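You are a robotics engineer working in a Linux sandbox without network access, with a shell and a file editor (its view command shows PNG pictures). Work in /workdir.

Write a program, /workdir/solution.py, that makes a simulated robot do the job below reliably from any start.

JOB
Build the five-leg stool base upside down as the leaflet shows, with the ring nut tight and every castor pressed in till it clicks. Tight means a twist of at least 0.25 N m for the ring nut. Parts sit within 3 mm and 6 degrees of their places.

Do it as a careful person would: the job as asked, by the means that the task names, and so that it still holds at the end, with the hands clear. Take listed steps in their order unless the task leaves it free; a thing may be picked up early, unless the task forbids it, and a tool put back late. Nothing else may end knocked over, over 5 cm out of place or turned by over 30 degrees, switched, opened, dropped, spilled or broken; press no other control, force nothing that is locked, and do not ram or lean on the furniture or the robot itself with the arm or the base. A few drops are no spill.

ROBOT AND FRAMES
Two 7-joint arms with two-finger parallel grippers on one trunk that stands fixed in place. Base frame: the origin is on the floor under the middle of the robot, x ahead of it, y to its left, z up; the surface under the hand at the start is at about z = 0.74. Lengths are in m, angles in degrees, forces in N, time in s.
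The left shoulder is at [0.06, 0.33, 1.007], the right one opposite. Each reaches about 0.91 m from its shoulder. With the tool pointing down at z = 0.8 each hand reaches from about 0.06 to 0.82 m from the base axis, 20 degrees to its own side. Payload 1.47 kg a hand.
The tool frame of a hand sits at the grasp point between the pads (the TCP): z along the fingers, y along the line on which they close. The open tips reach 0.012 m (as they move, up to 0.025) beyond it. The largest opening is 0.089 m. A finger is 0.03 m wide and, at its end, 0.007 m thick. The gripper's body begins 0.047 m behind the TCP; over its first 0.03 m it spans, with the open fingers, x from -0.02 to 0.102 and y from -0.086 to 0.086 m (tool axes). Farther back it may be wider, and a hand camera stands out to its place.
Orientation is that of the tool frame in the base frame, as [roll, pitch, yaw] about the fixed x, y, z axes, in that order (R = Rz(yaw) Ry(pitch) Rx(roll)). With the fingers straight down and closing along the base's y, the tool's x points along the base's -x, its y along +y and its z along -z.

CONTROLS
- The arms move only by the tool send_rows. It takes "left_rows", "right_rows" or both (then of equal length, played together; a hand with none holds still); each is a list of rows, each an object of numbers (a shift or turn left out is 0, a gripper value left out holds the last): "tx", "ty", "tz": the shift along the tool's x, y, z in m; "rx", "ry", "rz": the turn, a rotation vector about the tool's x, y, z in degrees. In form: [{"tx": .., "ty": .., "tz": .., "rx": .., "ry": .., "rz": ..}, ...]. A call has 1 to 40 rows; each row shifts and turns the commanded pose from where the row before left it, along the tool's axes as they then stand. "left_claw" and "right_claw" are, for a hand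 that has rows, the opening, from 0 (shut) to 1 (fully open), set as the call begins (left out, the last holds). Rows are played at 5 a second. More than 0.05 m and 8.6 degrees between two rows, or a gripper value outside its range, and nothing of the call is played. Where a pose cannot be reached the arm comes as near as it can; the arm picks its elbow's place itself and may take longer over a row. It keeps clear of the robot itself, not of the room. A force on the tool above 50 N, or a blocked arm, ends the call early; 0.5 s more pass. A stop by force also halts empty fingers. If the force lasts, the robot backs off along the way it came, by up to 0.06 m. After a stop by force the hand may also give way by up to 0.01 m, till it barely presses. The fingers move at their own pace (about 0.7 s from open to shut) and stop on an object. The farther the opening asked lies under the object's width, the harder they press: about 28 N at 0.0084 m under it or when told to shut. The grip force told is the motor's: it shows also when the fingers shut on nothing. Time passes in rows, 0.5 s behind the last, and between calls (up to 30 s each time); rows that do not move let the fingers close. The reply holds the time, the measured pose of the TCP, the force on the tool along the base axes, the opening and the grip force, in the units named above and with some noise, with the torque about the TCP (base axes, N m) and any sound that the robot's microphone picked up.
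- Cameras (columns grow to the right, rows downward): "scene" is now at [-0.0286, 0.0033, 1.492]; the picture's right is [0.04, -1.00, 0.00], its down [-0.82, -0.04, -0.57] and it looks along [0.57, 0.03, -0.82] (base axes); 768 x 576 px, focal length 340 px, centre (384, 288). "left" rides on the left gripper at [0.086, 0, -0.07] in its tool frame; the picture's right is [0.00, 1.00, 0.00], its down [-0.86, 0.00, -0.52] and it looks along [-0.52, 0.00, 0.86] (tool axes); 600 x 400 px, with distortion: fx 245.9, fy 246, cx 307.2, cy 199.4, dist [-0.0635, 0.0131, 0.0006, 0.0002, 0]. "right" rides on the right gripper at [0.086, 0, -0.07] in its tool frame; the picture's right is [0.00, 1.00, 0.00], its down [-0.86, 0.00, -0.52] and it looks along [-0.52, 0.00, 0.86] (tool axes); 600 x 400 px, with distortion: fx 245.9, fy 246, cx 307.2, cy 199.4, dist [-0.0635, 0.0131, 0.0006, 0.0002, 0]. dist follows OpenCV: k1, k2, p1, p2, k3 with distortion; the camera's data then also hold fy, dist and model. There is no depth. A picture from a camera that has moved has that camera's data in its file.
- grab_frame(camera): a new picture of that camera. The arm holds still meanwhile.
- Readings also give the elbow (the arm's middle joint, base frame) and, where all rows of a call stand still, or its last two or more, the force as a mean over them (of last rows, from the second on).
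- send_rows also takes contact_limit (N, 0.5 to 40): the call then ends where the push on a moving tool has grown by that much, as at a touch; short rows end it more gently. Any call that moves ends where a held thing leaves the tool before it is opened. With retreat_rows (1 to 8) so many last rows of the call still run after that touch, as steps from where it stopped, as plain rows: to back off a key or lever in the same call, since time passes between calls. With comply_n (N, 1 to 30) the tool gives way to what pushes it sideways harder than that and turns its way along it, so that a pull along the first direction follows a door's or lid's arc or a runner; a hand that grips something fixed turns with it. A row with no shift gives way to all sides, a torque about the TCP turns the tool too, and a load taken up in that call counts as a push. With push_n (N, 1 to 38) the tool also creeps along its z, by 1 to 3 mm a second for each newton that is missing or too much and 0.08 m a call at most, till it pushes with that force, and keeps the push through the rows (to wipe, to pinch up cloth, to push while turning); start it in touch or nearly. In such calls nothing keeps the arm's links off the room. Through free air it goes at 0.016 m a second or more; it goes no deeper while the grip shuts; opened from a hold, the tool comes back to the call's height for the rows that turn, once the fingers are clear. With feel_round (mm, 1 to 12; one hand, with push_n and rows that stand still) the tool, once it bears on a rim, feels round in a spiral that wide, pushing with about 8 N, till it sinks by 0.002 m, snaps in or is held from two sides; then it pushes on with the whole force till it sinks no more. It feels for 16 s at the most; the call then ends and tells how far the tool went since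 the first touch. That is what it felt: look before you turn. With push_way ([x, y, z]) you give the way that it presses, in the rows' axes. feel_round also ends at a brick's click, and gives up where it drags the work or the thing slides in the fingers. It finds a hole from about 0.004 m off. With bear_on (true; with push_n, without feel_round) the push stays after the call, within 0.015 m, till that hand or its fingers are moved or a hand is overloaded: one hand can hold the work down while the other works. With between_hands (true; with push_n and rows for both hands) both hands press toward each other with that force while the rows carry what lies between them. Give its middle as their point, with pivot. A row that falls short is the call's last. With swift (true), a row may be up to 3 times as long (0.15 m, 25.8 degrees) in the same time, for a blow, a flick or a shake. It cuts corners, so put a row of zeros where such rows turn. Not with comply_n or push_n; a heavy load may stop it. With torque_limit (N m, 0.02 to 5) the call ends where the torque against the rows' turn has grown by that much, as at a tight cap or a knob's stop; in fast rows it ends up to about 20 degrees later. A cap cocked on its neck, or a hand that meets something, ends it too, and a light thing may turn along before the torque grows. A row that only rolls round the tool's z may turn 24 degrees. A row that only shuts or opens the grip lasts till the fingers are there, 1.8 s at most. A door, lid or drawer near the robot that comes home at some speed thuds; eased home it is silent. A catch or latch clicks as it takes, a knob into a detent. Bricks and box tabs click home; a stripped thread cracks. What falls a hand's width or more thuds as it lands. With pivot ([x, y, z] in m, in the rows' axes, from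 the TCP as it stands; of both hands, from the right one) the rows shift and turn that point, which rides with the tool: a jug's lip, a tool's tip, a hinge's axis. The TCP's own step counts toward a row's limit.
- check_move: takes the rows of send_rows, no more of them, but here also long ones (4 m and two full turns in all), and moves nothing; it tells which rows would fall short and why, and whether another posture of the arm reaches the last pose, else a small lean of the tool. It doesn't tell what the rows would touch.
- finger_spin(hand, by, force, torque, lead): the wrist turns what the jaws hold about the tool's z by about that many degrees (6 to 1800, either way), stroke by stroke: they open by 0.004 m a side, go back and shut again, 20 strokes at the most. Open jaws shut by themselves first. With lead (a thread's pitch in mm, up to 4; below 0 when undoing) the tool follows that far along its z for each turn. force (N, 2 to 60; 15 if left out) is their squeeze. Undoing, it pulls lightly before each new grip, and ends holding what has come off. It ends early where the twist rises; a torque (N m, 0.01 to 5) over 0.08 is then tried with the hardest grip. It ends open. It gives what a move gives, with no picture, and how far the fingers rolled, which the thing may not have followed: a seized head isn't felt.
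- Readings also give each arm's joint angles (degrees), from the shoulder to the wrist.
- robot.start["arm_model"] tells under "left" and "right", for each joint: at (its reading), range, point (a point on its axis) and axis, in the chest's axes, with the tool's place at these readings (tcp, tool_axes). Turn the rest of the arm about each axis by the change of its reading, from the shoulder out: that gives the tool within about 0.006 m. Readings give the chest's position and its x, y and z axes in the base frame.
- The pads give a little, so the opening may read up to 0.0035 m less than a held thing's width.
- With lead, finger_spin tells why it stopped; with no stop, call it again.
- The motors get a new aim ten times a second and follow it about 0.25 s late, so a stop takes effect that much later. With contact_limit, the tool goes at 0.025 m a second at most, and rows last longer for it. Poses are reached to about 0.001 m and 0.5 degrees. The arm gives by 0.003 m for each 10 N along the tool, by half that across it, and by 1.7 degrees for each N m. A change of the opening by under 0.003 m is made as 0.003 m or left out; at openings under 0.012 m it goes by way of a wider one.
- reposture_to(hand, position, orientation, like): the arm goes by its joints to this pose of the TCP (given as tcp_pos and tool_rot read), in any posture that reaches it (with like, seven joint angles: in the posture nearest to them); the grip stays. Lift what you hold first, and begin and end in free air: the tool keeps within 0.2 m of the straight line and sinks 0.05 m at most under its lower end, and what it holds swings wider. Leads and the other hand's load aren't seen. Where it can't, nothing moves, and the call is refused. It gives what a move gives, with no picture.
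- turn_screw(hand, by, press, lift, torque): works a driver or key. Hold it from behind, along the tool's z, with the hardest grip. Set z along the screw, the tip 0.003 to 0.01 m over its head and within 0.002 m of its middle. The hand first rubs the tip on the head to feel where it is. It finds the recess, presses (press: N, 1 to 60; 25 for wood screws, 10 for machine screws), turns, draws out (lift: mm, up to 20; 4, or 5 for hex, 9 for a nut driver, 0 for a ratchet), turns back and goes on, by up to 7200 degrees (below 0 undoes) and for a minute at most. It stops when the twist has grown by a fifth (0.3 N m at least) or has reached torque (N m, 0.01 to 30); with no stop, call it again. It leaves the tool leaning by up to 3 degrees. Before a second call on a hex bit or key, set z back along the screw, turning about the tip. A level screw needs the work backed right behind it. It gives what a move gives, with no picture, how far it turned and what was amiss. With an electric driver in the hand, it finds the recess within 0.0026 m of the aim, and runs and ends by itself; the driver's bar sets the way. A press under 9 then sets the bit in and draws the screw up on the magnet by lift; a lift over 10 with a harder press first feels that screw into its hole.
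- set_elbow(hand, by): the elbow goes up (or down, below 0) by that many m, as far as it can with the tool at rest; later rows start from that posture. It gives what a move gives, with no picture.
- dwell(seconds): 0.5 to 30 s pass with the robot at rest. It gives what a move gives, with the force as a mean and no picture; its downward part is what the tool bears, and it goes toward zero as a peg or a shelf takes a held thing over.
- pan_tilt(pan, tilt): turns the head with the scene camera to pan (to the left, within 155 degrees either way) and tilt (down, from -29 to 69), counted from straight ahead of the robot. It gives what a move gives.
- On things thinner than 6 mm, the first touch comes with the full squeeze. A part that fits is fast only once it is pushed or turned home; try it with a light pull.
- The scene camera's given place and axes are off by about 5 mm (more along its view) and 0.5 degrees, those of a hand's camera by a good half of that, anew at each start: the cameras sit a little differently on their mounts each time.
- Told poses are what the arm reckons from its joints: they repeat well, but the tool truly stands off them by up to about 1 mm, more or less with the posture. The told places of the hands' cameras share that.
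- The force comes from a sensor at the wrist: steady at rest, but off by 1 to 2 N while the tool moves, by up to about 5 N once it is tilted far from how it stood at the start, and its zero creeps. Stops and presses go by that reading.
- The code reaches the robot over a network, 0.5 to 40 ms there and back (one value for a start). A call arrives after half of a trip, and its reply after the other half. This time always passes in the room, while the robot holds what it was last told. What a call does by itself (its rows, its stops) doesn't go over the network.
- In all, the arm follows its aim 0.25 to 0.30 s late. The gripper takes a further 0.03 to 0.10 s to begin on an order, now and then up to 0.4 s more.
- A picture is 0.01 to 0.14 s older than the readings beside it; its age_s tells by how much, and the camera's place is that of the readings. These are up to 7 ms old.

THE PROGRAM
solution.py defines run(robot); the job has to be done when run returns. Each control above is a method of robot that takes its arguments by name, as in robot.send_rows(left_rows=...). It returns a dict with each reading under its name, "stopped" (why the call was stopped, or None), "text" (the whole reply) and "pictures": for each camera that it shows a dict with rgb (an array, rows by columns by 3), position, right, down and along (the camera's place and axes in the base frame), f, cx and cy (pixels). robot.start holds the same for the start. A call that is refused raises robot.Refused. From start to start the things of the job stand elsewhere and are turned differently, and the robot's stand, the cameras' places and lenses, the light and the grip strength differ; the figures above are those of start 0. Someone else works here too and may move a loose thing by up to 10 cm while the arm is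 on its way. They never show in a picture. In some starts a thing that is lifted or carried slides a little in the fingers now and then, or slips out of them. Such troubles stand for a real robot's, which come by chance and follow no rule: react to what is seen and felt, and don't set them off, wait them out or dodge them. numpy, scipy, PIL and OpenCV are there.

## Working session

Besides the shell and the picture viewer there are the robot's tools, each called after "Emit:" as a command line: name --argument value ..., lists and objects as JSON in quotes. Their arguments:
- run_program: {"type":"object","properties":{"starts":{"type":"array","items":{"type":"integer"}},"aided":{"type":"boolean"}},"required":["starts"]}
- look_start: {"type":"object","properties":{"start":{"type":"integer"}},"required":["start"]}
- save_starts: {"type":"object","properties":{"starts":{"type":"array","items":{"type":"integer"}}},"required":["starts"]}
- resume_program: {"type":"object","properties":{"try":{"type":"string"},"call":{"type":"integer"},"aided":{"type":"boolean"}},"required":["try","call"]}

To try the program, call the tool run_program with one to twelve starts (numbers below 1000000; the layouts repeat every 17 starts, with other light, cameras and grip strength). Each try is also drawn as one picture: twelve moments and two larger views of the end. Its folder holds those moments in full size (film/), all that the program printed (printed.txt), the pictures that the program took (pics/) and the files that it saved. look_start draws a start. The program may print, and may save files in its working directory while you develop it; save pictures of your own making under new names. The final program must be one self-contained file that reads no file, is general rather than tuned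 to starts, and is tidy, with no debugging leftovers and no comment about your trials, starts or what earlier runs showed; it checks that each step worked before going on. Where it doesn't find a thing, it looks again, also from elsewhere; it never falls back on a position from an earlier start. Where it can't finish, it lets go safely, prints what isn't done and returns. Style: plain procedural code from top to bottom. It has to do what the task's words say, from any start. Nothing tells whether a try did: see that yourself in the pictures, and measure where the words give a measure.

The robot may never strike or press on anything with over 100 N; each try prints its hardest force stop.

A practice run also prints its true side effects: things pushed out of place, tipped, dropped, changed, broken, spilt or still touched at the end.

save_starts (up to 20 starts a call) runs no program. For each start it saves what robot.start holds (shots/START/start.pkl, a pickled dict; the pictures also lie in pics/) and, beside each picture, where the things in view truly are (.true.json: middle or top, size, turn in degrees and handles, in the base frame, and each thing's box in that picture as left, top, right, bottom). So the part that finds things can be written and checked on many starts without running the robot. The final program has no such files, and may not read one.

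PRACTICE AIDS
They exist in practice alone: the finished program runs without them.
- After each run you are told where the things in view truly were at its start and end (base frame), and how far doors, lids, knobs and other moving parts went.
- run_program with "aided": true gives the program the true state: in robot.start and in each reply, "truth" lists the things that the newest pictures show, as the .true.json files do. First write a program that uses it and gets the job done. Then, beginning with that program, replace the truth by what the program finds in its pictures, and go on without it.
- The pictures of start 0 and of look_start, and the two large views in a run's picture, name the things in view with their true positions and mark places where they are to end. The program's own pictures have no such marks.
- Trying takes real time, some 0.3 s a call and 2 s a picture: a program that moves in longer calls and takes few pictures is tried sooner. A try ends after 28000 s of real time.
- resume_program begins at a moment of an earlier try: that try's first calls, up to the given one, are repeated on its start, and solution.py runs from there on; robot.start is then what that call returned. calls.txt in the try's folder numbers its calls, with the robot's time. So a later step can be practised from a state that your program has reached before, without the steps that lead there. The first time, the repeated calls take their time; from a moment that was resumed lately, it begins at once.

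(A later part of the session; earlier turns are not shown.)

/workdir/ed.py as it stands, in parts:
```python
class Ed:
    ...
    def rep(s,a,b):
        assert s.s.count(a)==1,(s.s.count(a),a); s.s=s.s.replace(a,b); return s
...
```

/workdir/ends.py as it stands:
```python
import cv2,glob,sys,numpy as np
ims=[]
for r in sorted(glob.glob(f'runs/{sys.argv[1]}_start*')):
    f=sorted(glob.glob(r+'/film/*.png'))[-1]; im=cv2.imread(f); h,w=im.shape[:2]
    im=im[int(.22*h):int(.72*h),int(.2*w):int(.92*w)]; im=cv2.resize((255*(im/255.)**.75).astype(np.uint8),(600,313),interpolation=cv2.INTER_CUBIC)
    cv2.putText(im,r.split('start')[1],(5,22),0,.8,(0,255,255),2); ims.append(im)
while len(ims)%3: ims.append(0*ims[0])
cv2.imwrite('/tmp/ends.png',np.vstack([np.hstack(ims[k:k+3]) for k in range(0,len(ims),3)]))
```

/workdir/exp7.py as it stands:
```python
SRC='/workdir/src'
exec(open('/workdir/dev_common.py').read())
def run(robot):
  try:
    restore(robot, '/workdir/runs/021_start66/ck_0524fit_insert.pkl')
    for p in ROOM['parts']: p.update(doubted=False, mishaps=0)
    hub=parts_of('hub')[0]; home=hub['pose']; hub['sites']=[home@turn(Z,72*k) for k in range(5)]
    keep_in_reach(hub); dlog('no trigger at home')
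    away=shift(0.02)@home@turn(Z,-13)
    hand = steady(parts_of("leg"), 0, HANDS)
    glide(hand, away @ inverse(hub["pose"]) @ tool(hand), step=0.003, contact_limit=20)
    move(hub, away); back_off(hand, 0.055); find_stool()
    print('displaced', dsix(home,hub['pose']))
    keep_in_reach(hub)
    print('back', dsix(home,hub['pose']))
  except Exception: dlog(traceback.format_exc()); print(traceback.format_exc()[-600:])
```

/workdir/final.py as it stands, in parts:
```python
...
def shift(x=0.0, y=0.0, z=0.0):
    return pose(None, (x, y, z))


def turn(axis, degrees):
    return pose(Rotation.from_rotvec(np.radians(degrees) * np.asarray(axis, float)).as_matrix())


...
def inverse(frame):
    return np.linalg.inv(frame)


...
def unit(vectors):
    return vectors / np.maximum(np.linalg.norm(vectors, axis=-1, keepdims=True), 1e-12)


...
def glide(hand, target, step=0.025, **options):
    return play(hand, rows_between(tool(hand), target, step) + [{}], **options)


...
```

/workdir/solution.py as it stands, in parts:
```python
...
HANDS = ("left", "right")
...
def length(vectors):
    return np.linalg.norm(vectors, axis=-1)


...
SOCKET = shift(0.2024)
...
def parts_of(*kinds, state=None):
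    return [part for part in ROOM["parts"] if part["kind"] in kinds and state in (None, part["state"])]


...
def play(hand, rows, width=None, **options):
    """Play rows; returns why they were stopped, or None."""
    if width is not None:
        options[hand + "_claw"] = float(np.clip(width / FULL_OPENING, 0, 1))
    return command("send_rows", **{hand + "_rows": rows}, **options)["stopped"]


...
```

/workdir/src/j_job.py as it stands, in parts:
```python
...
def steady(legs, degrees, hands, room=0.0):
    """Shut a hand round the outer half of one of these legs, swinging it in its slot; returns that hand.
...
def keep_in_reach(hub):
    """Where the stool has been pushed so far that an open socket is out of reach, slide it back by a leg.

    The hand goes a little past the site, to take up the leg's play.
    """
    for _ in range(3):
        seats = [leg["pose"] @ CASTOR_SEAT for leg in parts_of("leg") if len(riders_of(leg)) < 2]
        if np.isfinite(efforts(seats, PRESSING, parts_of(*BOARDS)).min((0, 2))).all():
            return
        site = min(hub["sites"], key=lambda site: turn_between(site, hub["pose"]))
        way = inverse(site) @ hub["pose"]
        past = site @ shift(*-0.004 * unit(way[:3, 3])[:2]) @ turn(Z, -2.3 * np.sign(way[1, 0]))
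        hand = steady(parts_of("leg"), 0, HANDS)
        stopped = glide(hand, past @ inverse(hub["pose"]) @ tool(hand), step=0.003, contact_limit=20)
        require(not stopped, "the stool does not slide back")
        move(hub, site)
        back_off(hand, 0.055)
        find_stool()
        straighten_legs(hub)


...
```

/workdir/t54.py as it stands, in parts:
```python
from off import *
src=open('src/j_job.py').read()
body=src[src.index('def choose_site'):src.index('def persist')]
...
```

```bash
cd /workdir && python - <<'EOF'
from ed import Ed
with Ed('src/j_job.py') as e:
    e.rep('''        hand = steady(parts_of("leg"), 0, HANDS)
        stopped''','''        legs = sorted(parts_of("leg"), key=lambda leg: length(((leg["pose"] - site @ leg["seat"]) @ SOCKET)[:3, 3]))
        hand = steady(legs[-2:], 0, HANDS)
        stopped''')
    e.rep('''    The hand goes a little past the site, to take up the leg's play.
''','''    The hand takes a leg that has far to go, and goes a little past the site to take up its play.
''')
EOF
grep -n -A22 "^def keep_in_reach" src/j_job.py; cp exp7.py solution.py
```

```text
297:def keep_in_reach(hub):
298-    """Where the stool has been pushed so far that an open socket is out of reach, slide it back by a leg.
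299-
300-    The hand takes a leg that has far to go, and goes a little past the site to take up its play.
301-    """
302-    for _ in range(3):
303-        seats = [leg["pose"] @ CASTOR_SEAT for leg in parts_of("leg") if len(riders_of(leg)) < 2]
304-        if np.isfinite(efforts(seats, PRESSING, parts_of(*BOARDS)).min((0, 2))).all():
305-            return
306-        site = min(hub["sites"], key=lambda site: turn_between(site, hub["pose"]))
307-        way = inverse(site) @ hub["pose"]
308-        past = site @ shift(*-0.004 * unit(way[:3, 3])[:2]) @ turn(Z, -2.3 * np.sign(way[1, 0]))
309-        legs = sorted(parts_of("leg"), key=lambda leg: length(((leg["pose"] - site @ leg["seat"]) @ SOCKET)[:3, 3]))
310-        hand = steady(legs[-2:], 0, HANDS)
311-        stopped = glide(hand, past @ inverse(hub["pose"]) @ tool(hand), step=0.003, contact_limit=20)
312-        require(not stopped, "the stool does not slide back")
313-        move(hub, site)
314-        back_off(hand, 0.055)
315-        find_stool()
316-        straighten_legs(hub)
317-
318-
319-def fit_insert(insert):
```

Emit:
resume_program --try "021_start66" --call 523

```text
start 66: the program ran to its end; ended at 1011 s after 112 calls; force stops 0; side effects: none; picture: runs/036_start66/film.png
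truly, at the start (base frame, m): slotted hub middle [0.607, 0.085, 0.777], turned -157.0 degrees; locking plate middle [0.725, -0.272, 0.768], turned -90.0 degrees; base leg middle [0.461, 0.482, 0.775], turned 76.0 degrees; socket insert middle [0.467, -0.358, 0.767], turned -90.0 degrees; base leg middle [0.534, 0.431, 0.775], turned 89.0 degrees; socket insert middle [0.551, -0.358, 0.767], turned -90.0 degrees; base leg middle [0.618, 0.431, 0.775], turned 89.0 degrees; socket insert middle [0.507, -0.364, 0.767], turned -35.0 degrees; base leg middle [0.702, 0.43, 0.775], turned 89.0 degrees; socket insert middle [0.672, -0.373, 0.767], turned -41.0 degrees; base leg middle [0.786, 0.429, 0.775], turned 89.0 degrees; socket insert middle [0.814, -0.22, 0.767], turned -50.0 degrees; ring nut middle [0.64, -0.166, 0.749], turned 15.0 degrees; grey castor middle [0.471, -0.428, 0.796], turned 0.0 degrees; grey castor middle [0.555, -0.428, 0.796], turned 0.0 degrees; grey castor middle [0.639, -0.428, 0.796], turned 0.0 degrees
truly, at the end (base frame, m): slotted hub middle [0.612, 0.044, 0.777], turned 88.0 degrees; locking plate middle [0.613, 0.045, 0.794], turned -17.0 degrees; base leg middle [0.572, 0.18, 0.763], turned 106.0 degrees; socket insert middle [0.797, -0.1, 0.771], turned -144.0 degrees; base leg middle [0.729, 0.124, 0.763], turned 34.0 degrees; socket insert middle [0.547, 0.27, 0.771], turned 93.0 degrees; base leg middle [0.564, -0.089, 0.763], turned -110.0 degrees; socket insert middle [0.517, -0.273, 0.767], turned 15.0 degrees; base leg middle [0.471, 0.049, 0.763], turned 178.0 degrees; socket insert middle [0.806, 0.176, 0.771], turned -131.0 degrees; base leg middle [0.724, -0.043, 0.763], turned -38.0 degrees; socket insert middle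 [0.814, -0.22, 0.767], turned -50.0 degrees; ring nut middle [0.612, 0.044, 0.811], turned 117.0 degrees; grey castor middle [0.471, -0.428, 0.796], turned 0.0 degrees; grey castor middle [0.555, -0.428, 0.796], turned 0.0 degrees; grey castor middle [0.639, -0.428, 0.796], turned 0.0 degrees
displaced [16.5, 1.3, -0.1, -0.0, -0.0, -10.9]
back [5.1, 3.2, -0.3, 0.0, -0.0, 4.6]
```

```bash
cd /workdir && cp solution_033.py solution.py && grep -n "def keep_in_reach" -A 60 src/j_job.py
```

```text
297:def keep_in_reach(hub):
298-    """Where the stool has been pushed so far that an open socket is out of reach, slide it back by a leg.
299-
300-    The hand takes a leg that has far to go, and goes a little past the site to take up its play.
301-    """
302-    for _ in range(3):
303-        seats = [leg["pose"] @ CASTOR_SEAT for leg in parts_of("leg") if len(riders_of(leg)) < 2]
304-        if np.isfinite(efforts(seats, PRESSING, parts_of(*BOARDS)).min((0, 2))).all():
305-            return
306-        site = min(hub["sites"], key=lambda site: turn_between(site, hub["pose"]))
307-        way = inverse(site) @ hub["pose"]
308-        past = site @ shift(*-0.004 * unit(way[:3, 3])[:2]) @ turn(Z, -2.3 * np.sign(way[1, 0]))
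309-        legs = sorted(parts_of("leg"), key=lambda leg: length(((leg["pose"] - site @ leg["seat"]) @ SOCKET)[:3, 3]))
310-        hand = steady(legs[-2:], 0, HANDS)
311-        stopped = glide(hand, past @ inverse(hub["pose"]) @ tool(hand), step=0.003, contact_limit=20)
312-        require(not stopped, "the stool does not slide back")
313-        move(hub, site)
314-        back_off(hand, 0.055)
315-        find_stool()
316-        straighten_legs(hub)
317-
318-
319-def fit_insert(insert):
320-    """Let an insert drop into its socket, and press it down if it stays high."""
321-    keep_in_reach(parts_of("hub")[0])
322-    place = drop_in(insert, any_way_round(INSERT_SEAT, leg_for(insert)), 0.013, -0.01)
323-    if (insert["pose"] - pose_of(place))[2, 3] > 0.0025:
324-        height = tamp(insert, pose_of(place)[:3, 3] + 0.0311 * Z, 8)
325-        require(-0.003 < height < 0.0035, "the insert is not down in its socket")
326-    note_built(insert, place)
327-
328-
329-def check_inserts(castor):
330-    """An insert can come out with a castor that did not go in: see that it is in its socket, or fit it anew."""
331-    for leg in parts_of("leg"):
332-        for insert in riders_of(leg) if leg["doubted"] else []:
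333-            insert.update(state="loose", base=None)
334-        leg["doubted"] = False
335-    for insert in parts_of("insert", state="loose"):
336-        if length(middle_of(castor) - middle_of(insert)) < 0.07:
337-            put_aside(castor)
338-        hunt(insert)
339-        fit_insert(insert)
340-
341-
342-SWIVELS = np.arange(-180, 181, 15)
343-
344-
345-def swivel_efforts(castor, seat):
346-    """For each hand, swivel and grasp: the effort of turning a castor in its socket till it trails outward."""
347-    cost = efforts([pose_of(seat) @ turn(Z, angle) for angle in SWIVELS], PRESSING, things_but(castor))
348-    for half in (cost[:, 12:], cost[:, 12::-1]):
349-        half[:] = np.maximum.accumulate(half, axis=1)
350-    return cost + np.abs(SWIVELS)[:, None] / 90
351-
352-
353-def turn_outward(castor, seat):
354-    """Grip a castor that stands in its socket, and turn it outward as far as the arm goes; returns the hand."""
355-    angle = heading_of((inverse(pose_of(seat)) @ castor["pose"])[:3, 0])
356-    castor.update(pose=pose_of(seat) @ shift(z=0.0015) @ turn(Z, angle), firm=True)
357-    cost = swivel_efforts(castor, seat)[:, np.abs(SWIVELS - angle).argmin()]
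```

```bash
cd /workdir && cat > /tmp/e.py <<'EOF'
import sys; sys.path.insert(0,'/workdir')
from ed import Ed
with Ed('src/j_job.py') as e:
    e.rep('''    """Where the stool has been pushed so far that an open socket is out of reach, slide it back by a leg.

    The hand takes a leg that has far to go, and goes a little past the site to take up its play.
    """
''','''    """Where the stool has been pushed so far that an open socket is out of reach, slide it back by a leg."""
''')
    e.rep('''        way = inverse(site) @ hub["pose"]
        past = site @ shift(*-0.004 * unit(way[:3, 3])[:2]) @ turn(Z, -2.3 * np.sign(way[1, 0]))
''','')
    e.rep('glide(hand, past @ inverse','glide(hand, site @ inverse')
EOF
python /tmp/e.py && python build.py && diff solution_033.py final.py; python -m pyflakes final.py; python -c "import ast;ast.parse(open('final.py').read())"; wc final.py
```

```text
unused ['run'] dups set() lines 2466 longest 120 over120 0
2178c2178,2179
<     put(*bring(hub, [place_at(site @ turn(Z, 72 * k)) for k in range(5)]))
---
>     hub["sites"] = [site @ turn(Z, 72 * k) for k in range(5)]
>     put(*bring(hub, [place_at(frame) for frame in hub["sites"]]))
2282a2284,2300
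> def keep_in_reach(hub):
>     """Where the stool has been pushed so far that an open socket is out of reach, slide it back by a leg."""
>     for _ in range(3):
>         seats = [leg["pose"] @ CASTOR_SEAT for leg in parts_of("leg") if len(riders_of(leg)) < 2]
>         if np.isfinite(efforts(seats, PRESSING, parts_of(*BOARDS)).min((0, 2))).all():
>             return
>         site = min(hub["sites"], key=lambda site: turn_between(site, hub["pose"]))
>         legs = sorted(parts_of("leg"), key=lambda leg: length(((leg["pose"] - site @ leg["seat"]) @ SOCKET)[:3, 3]))
>         hand = steady(legs[-2:], 0, HANDS)
>         stopped = glide(hand, site @ inverse(hub["pose"]) @ tool(hand), step=0.003, contact_limit=20)
>         require(not stopped, "the stool does not slide back")
>         move(hub, site)
>         back_off(hand, 0.055)
>         find_stool()
>         straighten_legs(hub)
> 
> 
2284a2303
>     keep_in_reach(parts_of("hub")[0])
2354a2374
>     keep_in_reach(parts_of("hub")[0])
  2466  14784 118371 final.py
python3.13: No module named pyflakes
```

```bash
cd /workdir && cp final.py solution.py && cp final.py solution_037.py && cp -r src src_037
```

```text
(no output)
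```

Emit:
run_program --starts '[207,208,209,210,211,212,213,214,215,216]'

```text
start 207: the program ran to its end; ended at 1441 s after 851 calls; force stops 0; side effects: none; picture: runs/037_start207/film.png
truly, at the start (base frame, m): slotted hub middle [0.643, 0.039, 0.777], turned -60.0 degrees; locking plate middle [0.675, -0.272, 0.768], turned -90.0 degrees; base leg middle [0.394, 0.509, 0.775], turned 84.0 degrees; socket insert middle [0.417, -0.358, 0.767], turned -90.0 degrees; base leg middle [0.51, 0.5, 0.775], turned 94.0 degrees; socket insert middle [0.501, -0.358, 0.767], turned -90.0 degrees; base leg middle [0.594, 0.506, 0.775], turned 94.0 degrees; socket insert middle [0.585, -0.358, 0.767], turned -90.0 degrees; base leg middle [0.678, 0.512, 0.775], turned 94.0 degrees; socket insert middle [0.777, -0.161, 0.755], turned -152.0 degrees; base leg middle [0.8, 0.435, 0.775], turned 54.0 degrees; socket insert middle [0.732, -0.366, 0.767], turned 85.0 degrees; ring nut middle [0.545, -0.202, 0.759], turned -41.0 degrees; grey castor middle [0.464, -0.52, 0.774], turned 148.0 degrees; grey castor middle [0.505, -0.428, 0.796], turned 0.0 degrees; grey castor middle [0.589, -0.428, 0.796], turned 0.0 degrees
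truly, at the end (base frame, m): slotted hub middle [0.551, 0.075, 0.777], turned -71.0 degrees; locking plate middle [0.551, 0.076, 0.794], turned -71.0 degrees; base leg middle [0.686, 0.119, 0.763], turned 18.0 degrees; socket insert middle [0.327, 0.145, 0.771], turned -108.0 degrees; base leg middle [0.55, 0.217, 0.763], turned 90.0 degrees; socket insert middle [0.692, -0.112, 0.771], turned -4.0 degrees; base leg middle [0.469, -0.041, 0.763], turned -125.0 degrees; socket insert middle [0.775, 0.148, 0.771], turned 63.0 degrees; base leg middle [0.416, 0.117, 0.763], turned 162.0 degrees; socket insert middle [0.416, -0.117, 0.771], turned 3.0 degrees; base leg middle [0.636, -0.039, 0.763], turned -53.0 degrees; socket insert middle [0.55, 0.309, 0.771], turned -81.0 degrees; ring nut middle [0.551, 0.075, 0.811], turned -5.0 degrees; grey castor middle [0.406, -0.131, 0.805], turned -125.0 degrees; grey castor middle [0.702, -0.126, 0.805], turned -54.0 degrees; grey castor middle [0.549, 0.326, 0.805], turned 91.0 degrees
Trouble: the leg was not gripped well.
The stool base is built.

start 208: the program ran to its end; ended at 1390 s after 855 calls; force stops 0; side effects: none; picture: runs/037_start208/film.png
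truly, at the start (base frame, m): slotted hub middle [0.571, 0.071, 0.777], turned 35.0 degrees; locking plate middle [0.562, -0.268, 0.768], turned -87.0 degrees; base leg middle [0.32, 0.5, 0.775], turned 90.0 degrees; socket insert middle [0.308, -0.365, 0.767], turned -88.0 degrees; base leg middle [0.404, 0.5, 0.775], turned 90.0 degrees; socket insert middle [0.513, -0.386, 0.767], turned 133.0 degrees; base leg middle [0.488, 0.5, 0.775], turned 90.0 degrees; socket insert middle [0.445, -0.376, 0.767], turned 118.0 degrees; base leg middle [0.57, 0.524, 0.775], turned 90.0 degrees; socket insert middle [0.56, -0.355, 0.767], turned -88.0 degrees; base leg middle [0.715, 0.36, 0.763], turned 83.0 degrees; socket insert middle [0.687, -0.149, 0.75], turned -7.0 degrees; ring nut middle [0.382, -0.15, 0.749], turned -73.0 degrees; grey castor middle [0.315, -0.435, 0.796], turned 3.0 degrees; grey castor middle [0.399, -0.431, 0.796], turned 3.0 degrees; grey castor middle [0.478, -0.441, 0.791], turned 78.0 degrees
truly, at the end (base frame, m): slotted hub middle [0.484, 0.07, 0.777], turned -115.0 degrees; locking plate middle [0.485, 0.07, 0.794], turned -49.0 degrees; base leg middle [0.612, 0.01, 0.763], turned -25.0 degrees; socket insert middle [0.454, -0.162, 0.771], turned 52.0 degrees; base leg middle [0.415, 0.195, 0.763], turned 119.0 degrees; base leg middle [0.582, 0.174, 0.763], turned 47.0 degrees; socket insert middle [0.371, 0.276, 0.771], turned 136.0 degrees; base leg middle [0.345, 0.043, 0.763], turned -169.0 degrees; socket insert middle [0.646, 0.241, 0.771], turned 77.0 degrees; base leg middle [0.466, -0.07, 0.763], turned -98.0 degrees; socket insert middle [0.254, 0.024, 0.771], turned 176.0 degrees; ring nut middle [0.484, 0.07,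 0.811], turned -169.0 degrees; grey castor middle [0.711, -0.037, 0.805], turned -27.0 degrees; grey castor middle [0.657, 0.253, 0.805], turned 47.0 degrees; grey castor middle [0.363, 0.291, 0.805], turned 119.0 degrees; grey castor middle [0.237, 0.021, 0.805], turned -168.0 degrees
The stool base is built.

start 209: the program ran to its end; ended at 1692 s after 975 calls; force stops 0; side effects: none; picture: runs/037_start209/film.png
truly, at the start (base frame, m): slotted hub middle [0.684, 0.073, 0.777], turned -60.0 degrees; locking plate middle [0.725, -0.272, 0.768], turned -90.0 degrees; base leg middle [0.454, 0.519, 0.775], turned -60.0 degrees; socket insert middle [0.438, -0.351, 0.767], turned 147.0 degrees; base leg middle [0.563, 0.541, 0.775], turned 85.0 degrees; socket insert middle [0.503, -0.367, 0.767], turned 172.0 degrees; base leg middle [0.538, 0.318, 0.763], turned 2.0 degrees; socket insert middle [0.635, -0.358, 0.767], turned -90.0 degrees; base leg middle [0.719, 0.493, 0.775], turned 87.0 degrees; socket insert middle [0.832, -0.187, 0.755], turned -16.0 degrees; base leg middle [0.875, 0.497, 0.772], turned -32.0 degrees; socket insert middle [0.673, -0.368, 0.767], turned 74.0 degrees; ring nut middle [0.46, -0.212, 0.761], turned -89.0 degrees; grey castor middle [0.435, -0.47, 0.778], turned -9.0 degrees; grey castor middle [0.553, -0.46, 0.776], turned 56.0 degrees; grey castor middle [0.639, -0.428, 0.796], turned 0.0 degrees
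truly, at the end (base frame, m): slotted hub middle [0.557, 0.108, 0.777], turned 125.0 degrees; locking plate middle [0.558, 0.107, 0.794], turned 20.0 degrees; base leg middle [0.444, 0.193, 0.763], turned 143.0 degrees; socket insert middle [0.793, 0.107, 0.771], turned -60.0 degrees; base leg middle [0.441, 0.026, 0.763], turned -145.0 degrees; socket insert middle [0.631, 0.332, 0.771], turned -166.0 degrees; base leg middle [0.602, 0.243, 0.763], turned 72.0 degrees; socket insert middle [0.625, -0.117, 0.771], turned -13.0 degrees; base leg middle [0.598, -0.028, 0.763], turned -73.0 degrees; socket insert middle [0.365, -0.027, 0.771], turned 155.0 degrees; base leg middle [0.699, 0.107, 0.763], turned 0.0 degrees; socket insert middle [0.37, 0.249, 0.771], turned -66.0 degrees; ring nut middle [0.557, 0.108, 0.811], turned 113.0 degrees; grey castor middle [0.351, -0.036, 0.805], turned -145.0 degrees; grey castor middle [0.63, -0.133, 0.805], turned -73.0 degrees; grey castor middle [0.809, 0.107, 0.805], turned 0.0 degrees
Trouble: the leg did not go in.
The stool base is built.

start 210: the program ran to its end; ended at 1311 s after 816 calls; force stops 0; side effects: none; picture: runs/037_start210/film.png
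truly, at the start (base frame, m): slotted hub middle [0.641, 0.149, 0.777], turned 55.0 degrees; locking plate middle [0.675, -0.222, 0.768], turned -90.0 degrees; base leg middle [0.482, 0.354, 0.763], turned 148.0 degrees; socket insert middle [0.417, -0.308, 0.767], turned -90.0 degrees; base leg middle [0.501, 0.555, 0.775], turned 90.0 degrees; socket insert middle [0.501, -0.308, 0.767], turned -90.0 degrees; base leg middle [0.585, 0.555, 0.775], turned 90.0 degrees; socket insert middle [0.55, -0.328, 0.767], turned -90.0 degrees; base leg middle [0.669, 0.555, 0.775], turned 90.0 degrees; socket insert middle [0.631, -0.325, 0.767], turned 20.0 degrees; base leg middle [0.819, 0.435, 0.763], turned 63.0 degrees; socket insert middle [0.767, -0.274, 0.767], turned 135.0 degrees; ring nut middle [0.458, -0.208, 0.761], turned 1.0 degrees; grey castor middle [0.421, -0.378, 0.796], turned 0.0 degrees; grey castor middle [0.505, -0.378, 0.796], turned 0.0 degrees; grey castor middle [0.589, -0.378, 0.796], turned 0.0 degrees
truly, at the end (base frame, m): slotted hub middle [0.553, 0.107, 0.777], turned 72.0 degrees; locking plate middle [0.553, 0.107, 0.794], turned -13.0 degrees; base leg middle [0.553, 0.25, 0.763], turned 90.0 degrees; socket insert middle [0.33, 0.181, 0.771], turned -78.0 degrees; base leg middle [0.47, -0.008, 0.763], turned -126.0 degrees; socket insert middle [0.777, 0.179, 0.771], turned 90.0 degrees; base leg middle [0.688, 0.151, 0.763], turned 18.0 degrees; socket insert middle [0.689, -0.083, 0.771], turned -174.0 degrees; base leg middle [0.418, 0.151, 0.763], turned 162.0 degrees; socket insert middle [0.554, 0.343, 0.771], turned 166.0 degrees; base leg middle [0.635, -0.008, 0.763], turned -54.0 degrees; socket insert middle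 [0.415, -0.083, 0.771], turned 24.0 degrees; ring nut middle [0.553, 0.107, 0.811], turned 108.0 degrees; grey castor middle [0.793, 0.185, 0.805], turned 18.0 degrees; grey castor middle [0.699, -0.098, 0.805], turned -55.0 degrees; grey castor middle [0.554, 0.359, 0.805], turned 90.0 degrees
Trouble: the leg is not where it was.
Trouble: the castor has slid in the fingers.
The stool base is built.

start 211: the program ran to its end; ended at 1545 s after 937 calls; force stops 0; side effects: none; picture: runs/037_start211/film.png
truly, at the start (base frame, m): slotted hub middle [0.617, 0.142, 0.777], turned 64.0 degrees; locking plate middle [0.725, -0.222, 0.768], turned -90.0 degrees; base leg middle [0.428, 0.409, 0.772], turned 72.0 degrees; socket insert middle [0.447, -0.331, 0.767], turned 1.0 degrees; base leg middle [0.524, 0.561, 0.775], turned 90.0 degrees; socket insert middle [0.51, -0.307, 0.767], turned -114.0 degrees; base leg middle [0.606, 0.39, 0.763], turned -164.0 degrees; socket insert middle [0.583, -0.307, 0.767], turned 38.0 degrees; base leg middle [0.692, 0.562, 0.775], turned 90.0 degrees; socket insert middle [0.719, -0.308, 0.767], turned -90.0 degrees; base leg middle [0.855, 0.592, 0.77], turned -125.0 degrees; socket insert middle [0.758, -0.323, 0.767], turned -7.0 degrees; ring nut middle [0.611, -0.099, 0.749], turned -33.0 degrees; grey castor middle [0.411, -0.405, 0.772], turned 1.0 degrees; grey castor middle [0.555, -0.378, 0.796], turned 0.0 degrees; grey castor middle [0.639, -0.378, 0.796], turned 0.0 degrees
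truly, at the end (base frame, m): slotted hub middle [0.58, 0.161, 0.777], turned -156.0 degrees; locking plate middle [0.581, 0.161, 0.794], turned -30.0 degrees; base leg middle [0.475, 0.066, 0.763], turned -138.0 degrees; socket insert middle [0.676, -0.054, 0.771], turned 97.0 degrees; base leg middle [0.61, 0.3, 0.763], turned 78.0 degrees; socket insert middle [0.379, 0.281, 0.771], turned -106.0 degrees; base leg middle [0.638, 0.031, 0.763], turned -66.0 degrees; socket insert middle [0.815, 0.185, 0.771], turned 96.0 degrees; base leg middle [0.459, 0.234, 0.763], turned 149.0 degrees; socket insert middle [0.631, 0.391, 0.771], turned 77.0 degrees; base leg middle [0.722, 0.176, 0.763], turned 6.0 degrees; socket insert middle [0.406, 0.004, 0.771], turned 103.0 degrees; ring nut middle [0.58, 0.161, 0.811], turned 86.0 degrees; grey castor middle [0.364, 0.29, 0.805], turned 149.0 degrees; grey castor middle [0.394, -0.007, 0.805], turned -138.0 degrees; grey castor middle [0.634, 0.407, 0.805], turned 78.0 degrees
Trouble: the castor has slid in the fingers.
The stool base is built.

start 212: the program ran to its end; ended at 1299 s after 793 calls; force stops 0; side effects: none; picture: runs/037_start212/film.png
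truly, at the start (base frame, m): slotted hub middle [0.552, -0.028, 0.777], turned 164.0 degrees; locking plate middle [0.668, -0.334, 0.768], turned -92.0 degrees; base leg middle [0.42, 0.311, 0.772], turned 83.0 degrees; socket insert middle [0.407, -0.412, 0.767], turned -92.0 degrees; base leg middle [0.478, 0.461, 0.775], turned 90.0 degrees; socket insert middle [0.524, -0.41, 0.767], turned -115.0 degrees; base leg middle [0.562, 0.461, 0.775], turned 90.0 degrees; socket insert middle [0.575, -0.417, 0.767], turned -92.0 degrees; base leg middle [0.646, 0.461, 0.775], turned 90.0 degrees; socket insert middle [0.77, -0.313, 0.767], turned 171.0 degrees; base leg middle [0.749, 0.41, 0.775], turned 117.0 degrees; socket insert middle [0.771, -0.233, 0.755], turned -107.0 degrees; ring nut middle [0.383, -0.259, 0.758], turned -38.0 degrees; grey castor middle [0.379, -0.526, 0.777], turned 36.0 degrees; grey castor middle [0.471, -0.5, 0.791], turned 87.0 degrees; grey castor middle [0.578, -0.501, 0.791], turned 58.0 degrees
truly, at the end (base frame, m): slotted hub middle [0.566, 0.021, 0.777], turned -127.0 degrees; locking plate middle [0.567, 0.021, 0.794], turned -72.0 degrees; base leg middle [0.682, 0.103, 0.763], turned 35.0 degrees; socket insert middle [0.497, 0.246, 0.771], turned -163.0 degrees; base leg middle [0.524, 0.157, 0.763], turned 107.0 degrees; base leg middle [0.425, 0.022, 0.763], turned 180.0 degrees; socket insert middle [0.758, 0.156, 0.771], turned -145.0 degrees; base leg middle [0.52, -0.114, 0.763], turned -109.0 degrees; base leg middle [0.681, -0.064, 0.763], turned -36.0 degrees; socket insert middle [0.332, 0.023, 0.771], turned 75.0 degrees; ring nut middle [0.566, 0.021, 0.811], turned -47.0 degrees; grey castor middle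 [0.315, 0.023, 0.805], turned 179.0 degrees; grey castor middle [0.769, -0.128, 0.805], turned -36.0 degrees; grey castor middle [0.772, 0.166, 0.805], turned 35.0 degrees; grey castor middle [0.492, 0.262, 0.805], turned 107.0 degrees; grey castor middle [0.484, -0.217, 0.805], turned -109.0 degrees
The stool base is built.

start 213: the program ran to its end; ended at 1272 s after 811 calls; force stops 0; side effects: none; picture: runs/037_start213/film.png
truly, at the start (base frame, m): slotted hub middle [0.558, 0.021, 0.777], turned 157.0 degrees; locking plate middle [0.544, -0.275, 0.768], turned -91.0 degrees; base leg middle [0.28, 0.503, 0.775], turned 116.0 degrees; socket insert middle [0.285, -0.357, 0.767], turned -91.0 degrees; base leg middle [0.382, 0.498, 0.775], turned 91.0 degrees; socket insert middle [0.369, -0.358, 0.767], turned -91.0 degrees; base leg middle [0.348, 0.353, 0.763], turned 1.0 degrees; socket insert middle [0.453, -0.36, 0.767], turned -91.0 degrees; base leg middle [0.521, 0.516, 0.775], turned 107.0 degrees; socket insert middle [0.554, -0.365, 0.767], turned 163.0 degrees; base leg middle [0.692, 0.323, 0.756], turned -3.0 degrees; socket insert middle [0.664, -0.239, 0.767], turned 96.0 degrees; ring nut middle [0.324, -0.261, 0.761], turned -24.0 degrees; grey castor middle [0.288, -0.427, 0.796], turned -1.0 degrees; grey castor middle [0.372, -0.428, 0.796], turned -1.0 degrees; grey castor middle [0.456, -0.43, 0.796], turned -1.0 degrees
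truly, at the end (base frame, m): slotted hub middle [0.461, 0.058, 0.777], turned 26.0 degrees; locking plate middle [0.461, 0.058, 0.794], turned -55.0 degrees; base leg middle [0.437, -0.082, 0.763], turned -100.0 degrees; socket insert middle [0.422, -0.174, 0.771], turned -119.0 degrees; base leg middle [0.562, 0.158, 0.763], turned 44.0 degrees; socket insert middle [0.229, 0.02, 0.771], turned -68.0 degrees; base leg middle [0.321, 0.035, 0.763], turned -171.0 degrees; socket insert middle [0.354, 0.267, 0.771], turned 57.0 degrees; base leg middle [0.396, 0.185, 0.763], turned 117.0 degrees; socket insert middle [0.67, -0.052, 0.771], turned 15.0 degrees; base leg middle [0.587, -0.009, 0.763], turned -28.0 degrees; socket insert middle [0.628, 0.223, 0.771], turned -104.0 degrees; ring nut middle [0.461, 0.058, 0.811], turned -138.0 degrees; grey castor middle [0.684, -0.06, 0.805], turned -28.0 degrees; grey castor middle [0.347, 0.282, 0.805], turned 117.0 degrees; grey castor middle [0.641, 0.234, 0.805], turned 44.0 degrees
Trouble: the leg did not go in.
The stool base is built.

start 214: the program ran to its end; ended at 1077 s after 708 calls; force stops 0; side effects: none; picture: runs/037_start214/film.png
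truly, at the start (base frame, m): slotted hub middle [0.55, 0.064, 0.777], turned 37.0 degrees; locking plate middle [0.575, -0.322, 0.768], turned -90.0 degrees; base leg middle [0.264, 0.391, 0.775], turned 97.0 degrees; socket insert middle [0.317, -0.408, 0.767], turned -90.0 degrees; base leg middle [0.335, 0.425, 0.775], turned 90.0 degrees; socket insert middle [0.436, -0.419, 0.767], turned -18.0 degrees; base leg middle [0.442, 0.307, 0.772], turned 105.0 degrees; socket insert middle [0.485, -0.408, 0.767], turned -90.0 degrees; base leg middle [0.556, 0.461, 0.775], turned 93.0 degrees; socket insert middle [0.71, -0.294, 0.755], turned 90.0 degrees; base leg middle [0.745, 0.411, 0.763], turned 101.0 degrees; socket insert middle [0.72, -0.19, 0.755], turned -41.0 degrees; ring nut middle [0.469, -0.162, 0.749], turned 164.0 degrees; grey castor middle [0.321, -0.478, 0.796], turned 0.0 degrees; grey castor middle [0.405, -0.478, 0.796], turned 0.0 degrees; grey castor middle [0.489, -0.478, 0.796], turned 0.0 degrees
truly, at the end (base frame, m): slotted hub middle [0.469, 0.011, 0.777], turned -132.0 degrees; locking plate middle [0.469, 0.011, 0.794], turned -174.0 degrees; base leg middle [0.574, -0.085, 0.763], turned -42.0 degrees; base leg middle [0.409, -0.118, 0.763], turned -115.0 degrees; socket insert middle [0.236, 0.039, 0.771], turned 95.0 degrees; base leg middle [0.593, 0.081, 0.763], turned 30.0 degrees; base leg middle [0.44, 0.15, 0.763], turned 102.0 degrees; socket insert middle [0.673, 0.127, 0.771], turned 120.0 degrees; base leg middle [0.328, 0.027, 0.763], turned 173.0 degrees; ring nut middle [0.469, 0.011, 0.811], turned -68.0 degrees; grey castor middle [0.219, 0.041, 0.805], turned 174.0 degrees; grey castor middle [0.688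, 0.135, 0.805], turned 31.0 degrees; grey castor middle [0.417, 0.257, 0.805], turned 102.0 degrees; grey castor middle [0.655, -0.159, 0.805], turned -41.0 degrees; grey castor middle [0.362, -0.217, 0.805], turned -116.0 degrees; leg board middle [0.472, 0.457, 0.746], turned -87.0 degrees
The stool base is built.

start 215: the program ran to its end; ended at 1125 s after 750 calls; force stops 0; side effects: none; picture: runs/037_start215/film.png
truly, at the start (base frame, m): slotted hub middle [0.399, 0.015, 0.777], turned 12.0 degrees; locking plate middle [0.534, -0.287, 0.768], turned -89.0 degrees; base leg middle [0.326, 0.468, 0.775], turned 77.0 degrees; socket insert middle [0.279, -0.38, 0.767], turned -89.0 degrees; base leg middle [0.366, 0.309, 0.763], turned 3.0 degrees; socket insert middle [0.363, -0.378, 0.767], turned -89.0 degrees; base leg middle [0.439, 0.508, 0.775], turned 95.0 degrees; socket insert middle [0.447, -0.376, 0.767], turned -89.0 degrees; base leg middle [0.539, 0.515, 0.775], turned 99.0 degrees; socket insert middle [0.623, -0.234, 0.767], turned -31.0 degrees; base leg middle [0.707, 0.414, 0.763], turned 86.0 degrees; socket insert middle [0.459, -0.184, 0.755], turned 104.0 degrees; ring nut middle [0.32, -0.163, 0.749], turned 71.0 degrees; grey castor middle [0.289, -0.44, 0.791], turned -89.0 degrees; grey castor middle [0.368, -0.448, 0.796], turned 2.0 degrees; grey castor middle [0.452, -0.445, 0.796], turned 2.0 degrees
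truly, at the end (base frame, m): slotted hub middle [0.449, 0.06, 0.777], turned 23.0 degrees; locking plate middle [0.449, 0.061, 0.794], turned -63.0 degrees; base leg middle [0.572, -0.012, 0.763], turned -30.0 degrees; socket insert middle [0.396, -0.168, 0.771], turned 76.0 degrees; base leg middle [0.555, 0.155, 0.763], turned 41.0 degrees; socket insert middle [0.215, 0.038, 0.771], turned -67.0 degrees; base leg middle [0.307, 0.047, 0.763], turned -175.0 degrees; base leg middle [0.393, 0.191, 0.763], turned 113.0 degrees; base leg middle [0.417, -0.078, 0.763], turned -103.0 degrees; socket insert middle [0.625, 0.216, 0.771], turned 145.0 degrees; ring nut middle [0.449, 0.06, 0.811], turned -150.0 degrees; grey castor middle [0.198, 0.037, 0.805], turned -175.0 degrees; grey castor middle [0.666, -0.067, 0.805], turned -31.0 degrees; grey castor middle [0.638, 0.227, 0.805], turned 42.0 degrees; grey castor middle [0.35, 0.292, 0.805], turned 114.0 degrees; grey castor middle [0.392, -0.184, 0.805], turned -103.0 degrees
Trouble: the leg was not gripped well.
The stool base is built.

start 216: the program ran to its end; ended at 1533 s after 926 calls; force stops 0; side effects: none; picture: runs/037_start216/film.png
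truly, at the start (base frame, m): slotted hub middle [0.689, 0.089, 0.777], turned -21.0 degrees; locking plate middle [0.725, -0.322, 0.768], turned -90.0 degrees; base leg middle [0.456, 0.454, 0.775], turned 91.0 degrees; socket insert middle [0.596, -0.415, 0.767], turned -104.0 degrees; base leg middle [0.529, 0.276, 0.77], turned 88.0 degrees; socket insert middle [0.526, -0.404, 0.767], turned -22.0 degrees; base leg middle [0.596, 0.367, 0.775], turned 90.0 degrees; socket insert middle [0.635, -0.408, 0.767], turned -90.0 degrees; base leg middle [0.708, 0.459, 0.775], turned 91.0 degrees; socket insert middle [0.799, -0.425, 0.767], turned 92.0 degrees; base leg middle [0.845, 0.477, 0.773], turned -71.0 degrees; socket insert middle [0.805, -0.231, 0.755], turned 18.0 degrees; ring nut middle [0.433, -0.393, 0.761], turned -162.0 degrees; grey castor middle [0.455, -0.569, 0.768], turned -49.0 degrees; grey castor middle [0.55, -0.484, 0.791], turned 87.0 degrees; grey castor middle [0.639, -0.478, 0.796], turned 0.0 degrees
truly, at the end (base frame, m): slotted hub middle [0.61, 0.001, 0.777], turned 160.0 degrees; locking plate middle [0.611, 0.001, 0.794], turned 107.0 degrees; base leg middle [0.561, -0.132, 0.763], turned -111.0 degrees; base leg middle [0.469, 0.006, 0.763], turned 178.0 degrees; socket insert middle [0.805, 0.132, 0.771], turned 154.0 degrees; base leg middle [0.572, 0.137, 0.763], turned 105.0 degrees; base leg middle [0.728, 0.08, 0.763], turned 34.0 degrees; base leg middle [0.722, -0.088, 0.763], turned -38.0 degrees; socket insert middle [0.376, 0.009, 0.771], turned -75.0 degrees; ring nut middle [0.61, 0.001, 0.811], turned 51.0 degrees; grey castor middle [0.359, 0.009, 0.805], turned 178.0 degrees; grey castor middle [0.543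, 0.243, 0.805], turned 106.0 degrees; grey castor middle [0.819, 0.141, 0.805], turned 34.0 degrees; grey castor middle [0.807, -0.156, 0.805], turned -39.0 degrees; grey castor middle [0.522, -0.235, 0.805], turned -111.0 degrees; leg board middle [0.624, 0.457, 0.746], turned -89.0 degrees
The stool base is built.
```

```bash
cd /workdir && python ends.py 037 && cmp solution.py solution_037.py && grep -n "open(\|pickle\|np.load\|imread\|imwrite\|truth\|TODO\|debug" solution.py; grep -n "print(" solution.py; for s in 207 208 209 210 211 212 213 214 215 216; do echo "$s clicks: $(grep -ci click runs/037_start$s/calls.txt)"; done
```

```text
2100:            print(f"Trouble: {trouble}.")
2460:        print("The stool base is built.")
2462:        print(f"Stopped: {trouble}. Not done: {', '.join(step.__name__.replace('_', ' ') for step, _ in to_do)}.")
2466:        print(f"The hands are not clear: {trouble}.")
207 clicks: 0
208 clicks: 0
209 clicks: 0
210 clicks: 0
211 clicks: 0
212 clicks: 0
213 clicks: 0
214 clicks: 0
215 clicks: 0
216 clicks: 0
```

View /tmp/ends.png

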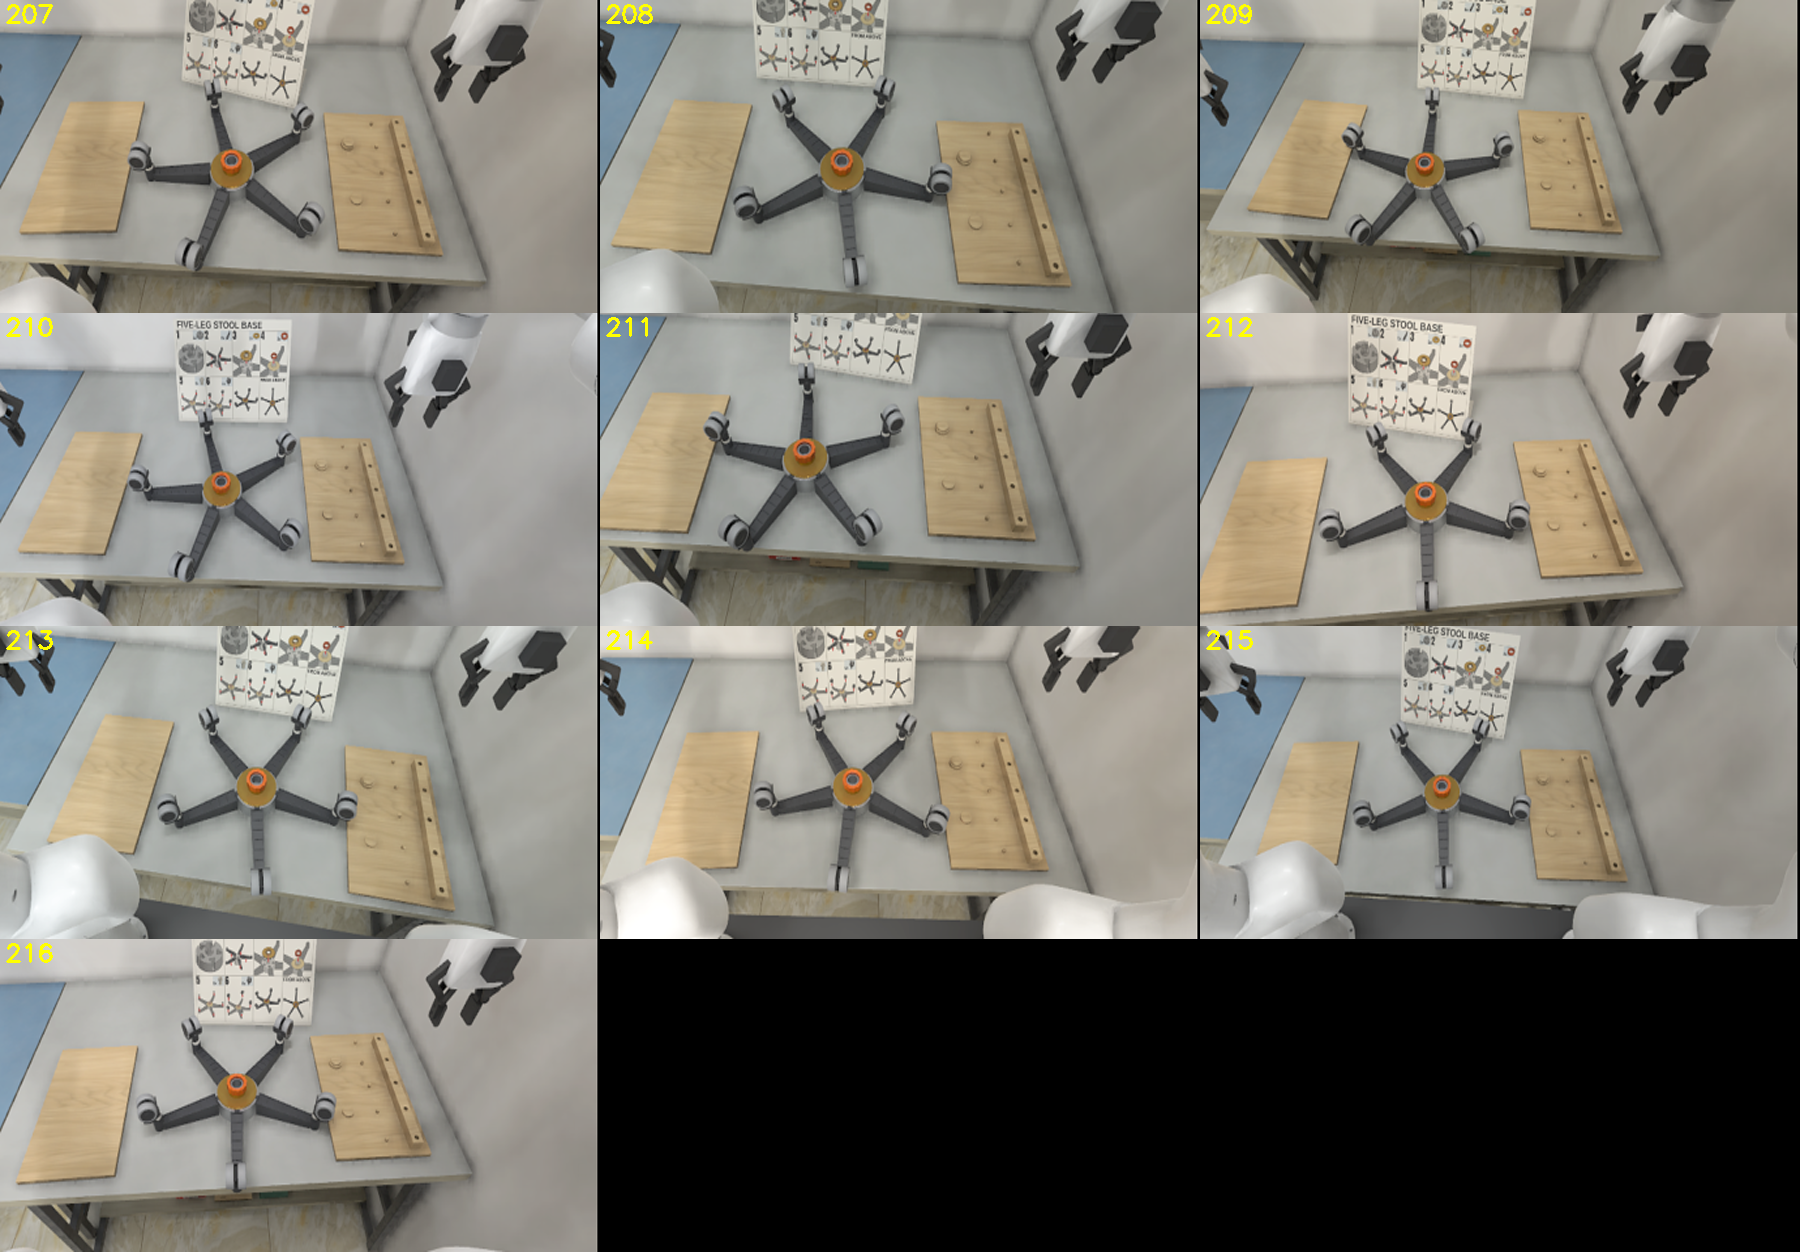

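```bash
cd /workdir && grep -n -i "click" solution.py; echo; sed -n '/^def press_home/,/^def /p' solution.py | head -50; grep -n "def tighten\|def fit_nut" -A 32 solution.py | head -90; head -5 runs/037_start207/calls.txt; sed -n 2440,2466p solution.py
```

```text
112:def clicked():
1833:        if not clicked() and offset_from(hand, place)[2] > (0.01 if attempt == 2 else entered):
1835:        if not clicked() and offset_from(hand, place)[2] > near:
1842:    """Push down in short steps, giving way sideways, till it clicks, slides or the force is there; then ease off."""
1846:        if clicked() or push[2] > force or start[2] - tool(hand)[2, 3] > 0.014:
2362:    """Press a castor down till it clicks: in the grip or, if it stands by itself, also with the fingertips."""
2364:    require(clicked() or stands, "the castor did not click")
2367:    if not clicked():
2369:    require(clicked(), "the castor did not click")
2373:    """Stand a castor in its socket, turn it to trail outward if it doesn't, and press it till it clicks."""
2388:        require(clicked() or -0.0012 < height < 0.018, "the castor is not in its socket")
2389:        stands = not clicked() and (place is not seat or height > 0.01)

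def press_home(hand, castor, seat, stands):
    """Press a castor down till it clicks: in the grip or, if it stands by itself, also with the fingertips."""
    bear_down(hand, 27)
    require(clicked() or stands, "the castor did not click")
    let_go(hand)
    castor["pose"] = pose_of(seat)
    if not clicked():
        tamp(castor, (pose_of(seat) @ WHEEL)[:3, 3] + 0.025 * Z, 36)
    require(clicked(), "the castor did not click")


def fit_castor(castor):
1 3.7 s reposture_to
2 7.2 s reposture_to
3 8.2 s reposture_to
4 9.0 s send_rows
5 9.0 s grab_frame

def finish():
    """Gently set down whatever is still held, and bring both hands clear."""
    draw_back()
    for hand in list(ROBOT["held"]):
        glide(hand, shift(z=ROOM["table"] - tool(hand)[2, 3]) @ tool(hand), step=0.005, contact_limit=4)
        let_go(hand)
    for hand in HANDS:
        travel(hand, rest_pose(hand))


def run(robot):
    to_do = list(STEPS)
    try:
        begin(robot)
        survey()
        while to_do:
            step, kind = to_do[0]
            persist(step, next_part(kind))
            to_do.pop(0)
        print("The stool base is built.")
    except (Failed, ValueError, IndexError) as trouble:
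        print(f"Stopped: {trouble}. Not done: {', '.join(step.__name__.replace('_', ' ') for step, _ in to_do)}.")
    try:
        finish()
    except Failed as trouble:
        print(f"The hands are not clear: {trouble}.")
```

```bash
cd /workdir && grep -n "finger_spin\|torque_limit\|not tight" -B3 -A8 solution.py | sed -n 1,80p; sed -n 110,116p solution.py
```

```text
2255-    for _ in range(16):
2256-        require(abs(opening(hand) - 0.055) < 0.004, "the nut was not gripped")
2257-        before = tool(hand)[2, 3]
2258:        stopped = play(hand, [{"rz": 6}] * 40, push_n=2, torque_limit=0.2)
2259-        nut["pose"] = shift(z=tool(hand)[2, 3] - before) @ nut["pose"]
2260-        if stopped and twist_up(hand):
2261-            break
2262-        set_opening(hand, 0.07)
2263-        wound_back = postures_for(hand, start(0)[None], near=joints(hand))[0][0]
2264-        require(swing(hand, start(0), wound_back), "the wrist is stuck")
2265-        set_opening(hand, 0)
2266-    else:


def clicked():
    """Whether a castor was heard to snap in, and not to pop out again."""
    return ROBOT["heard"].rfind("snap") > ROBOT["heard"].rfind("pop")
```

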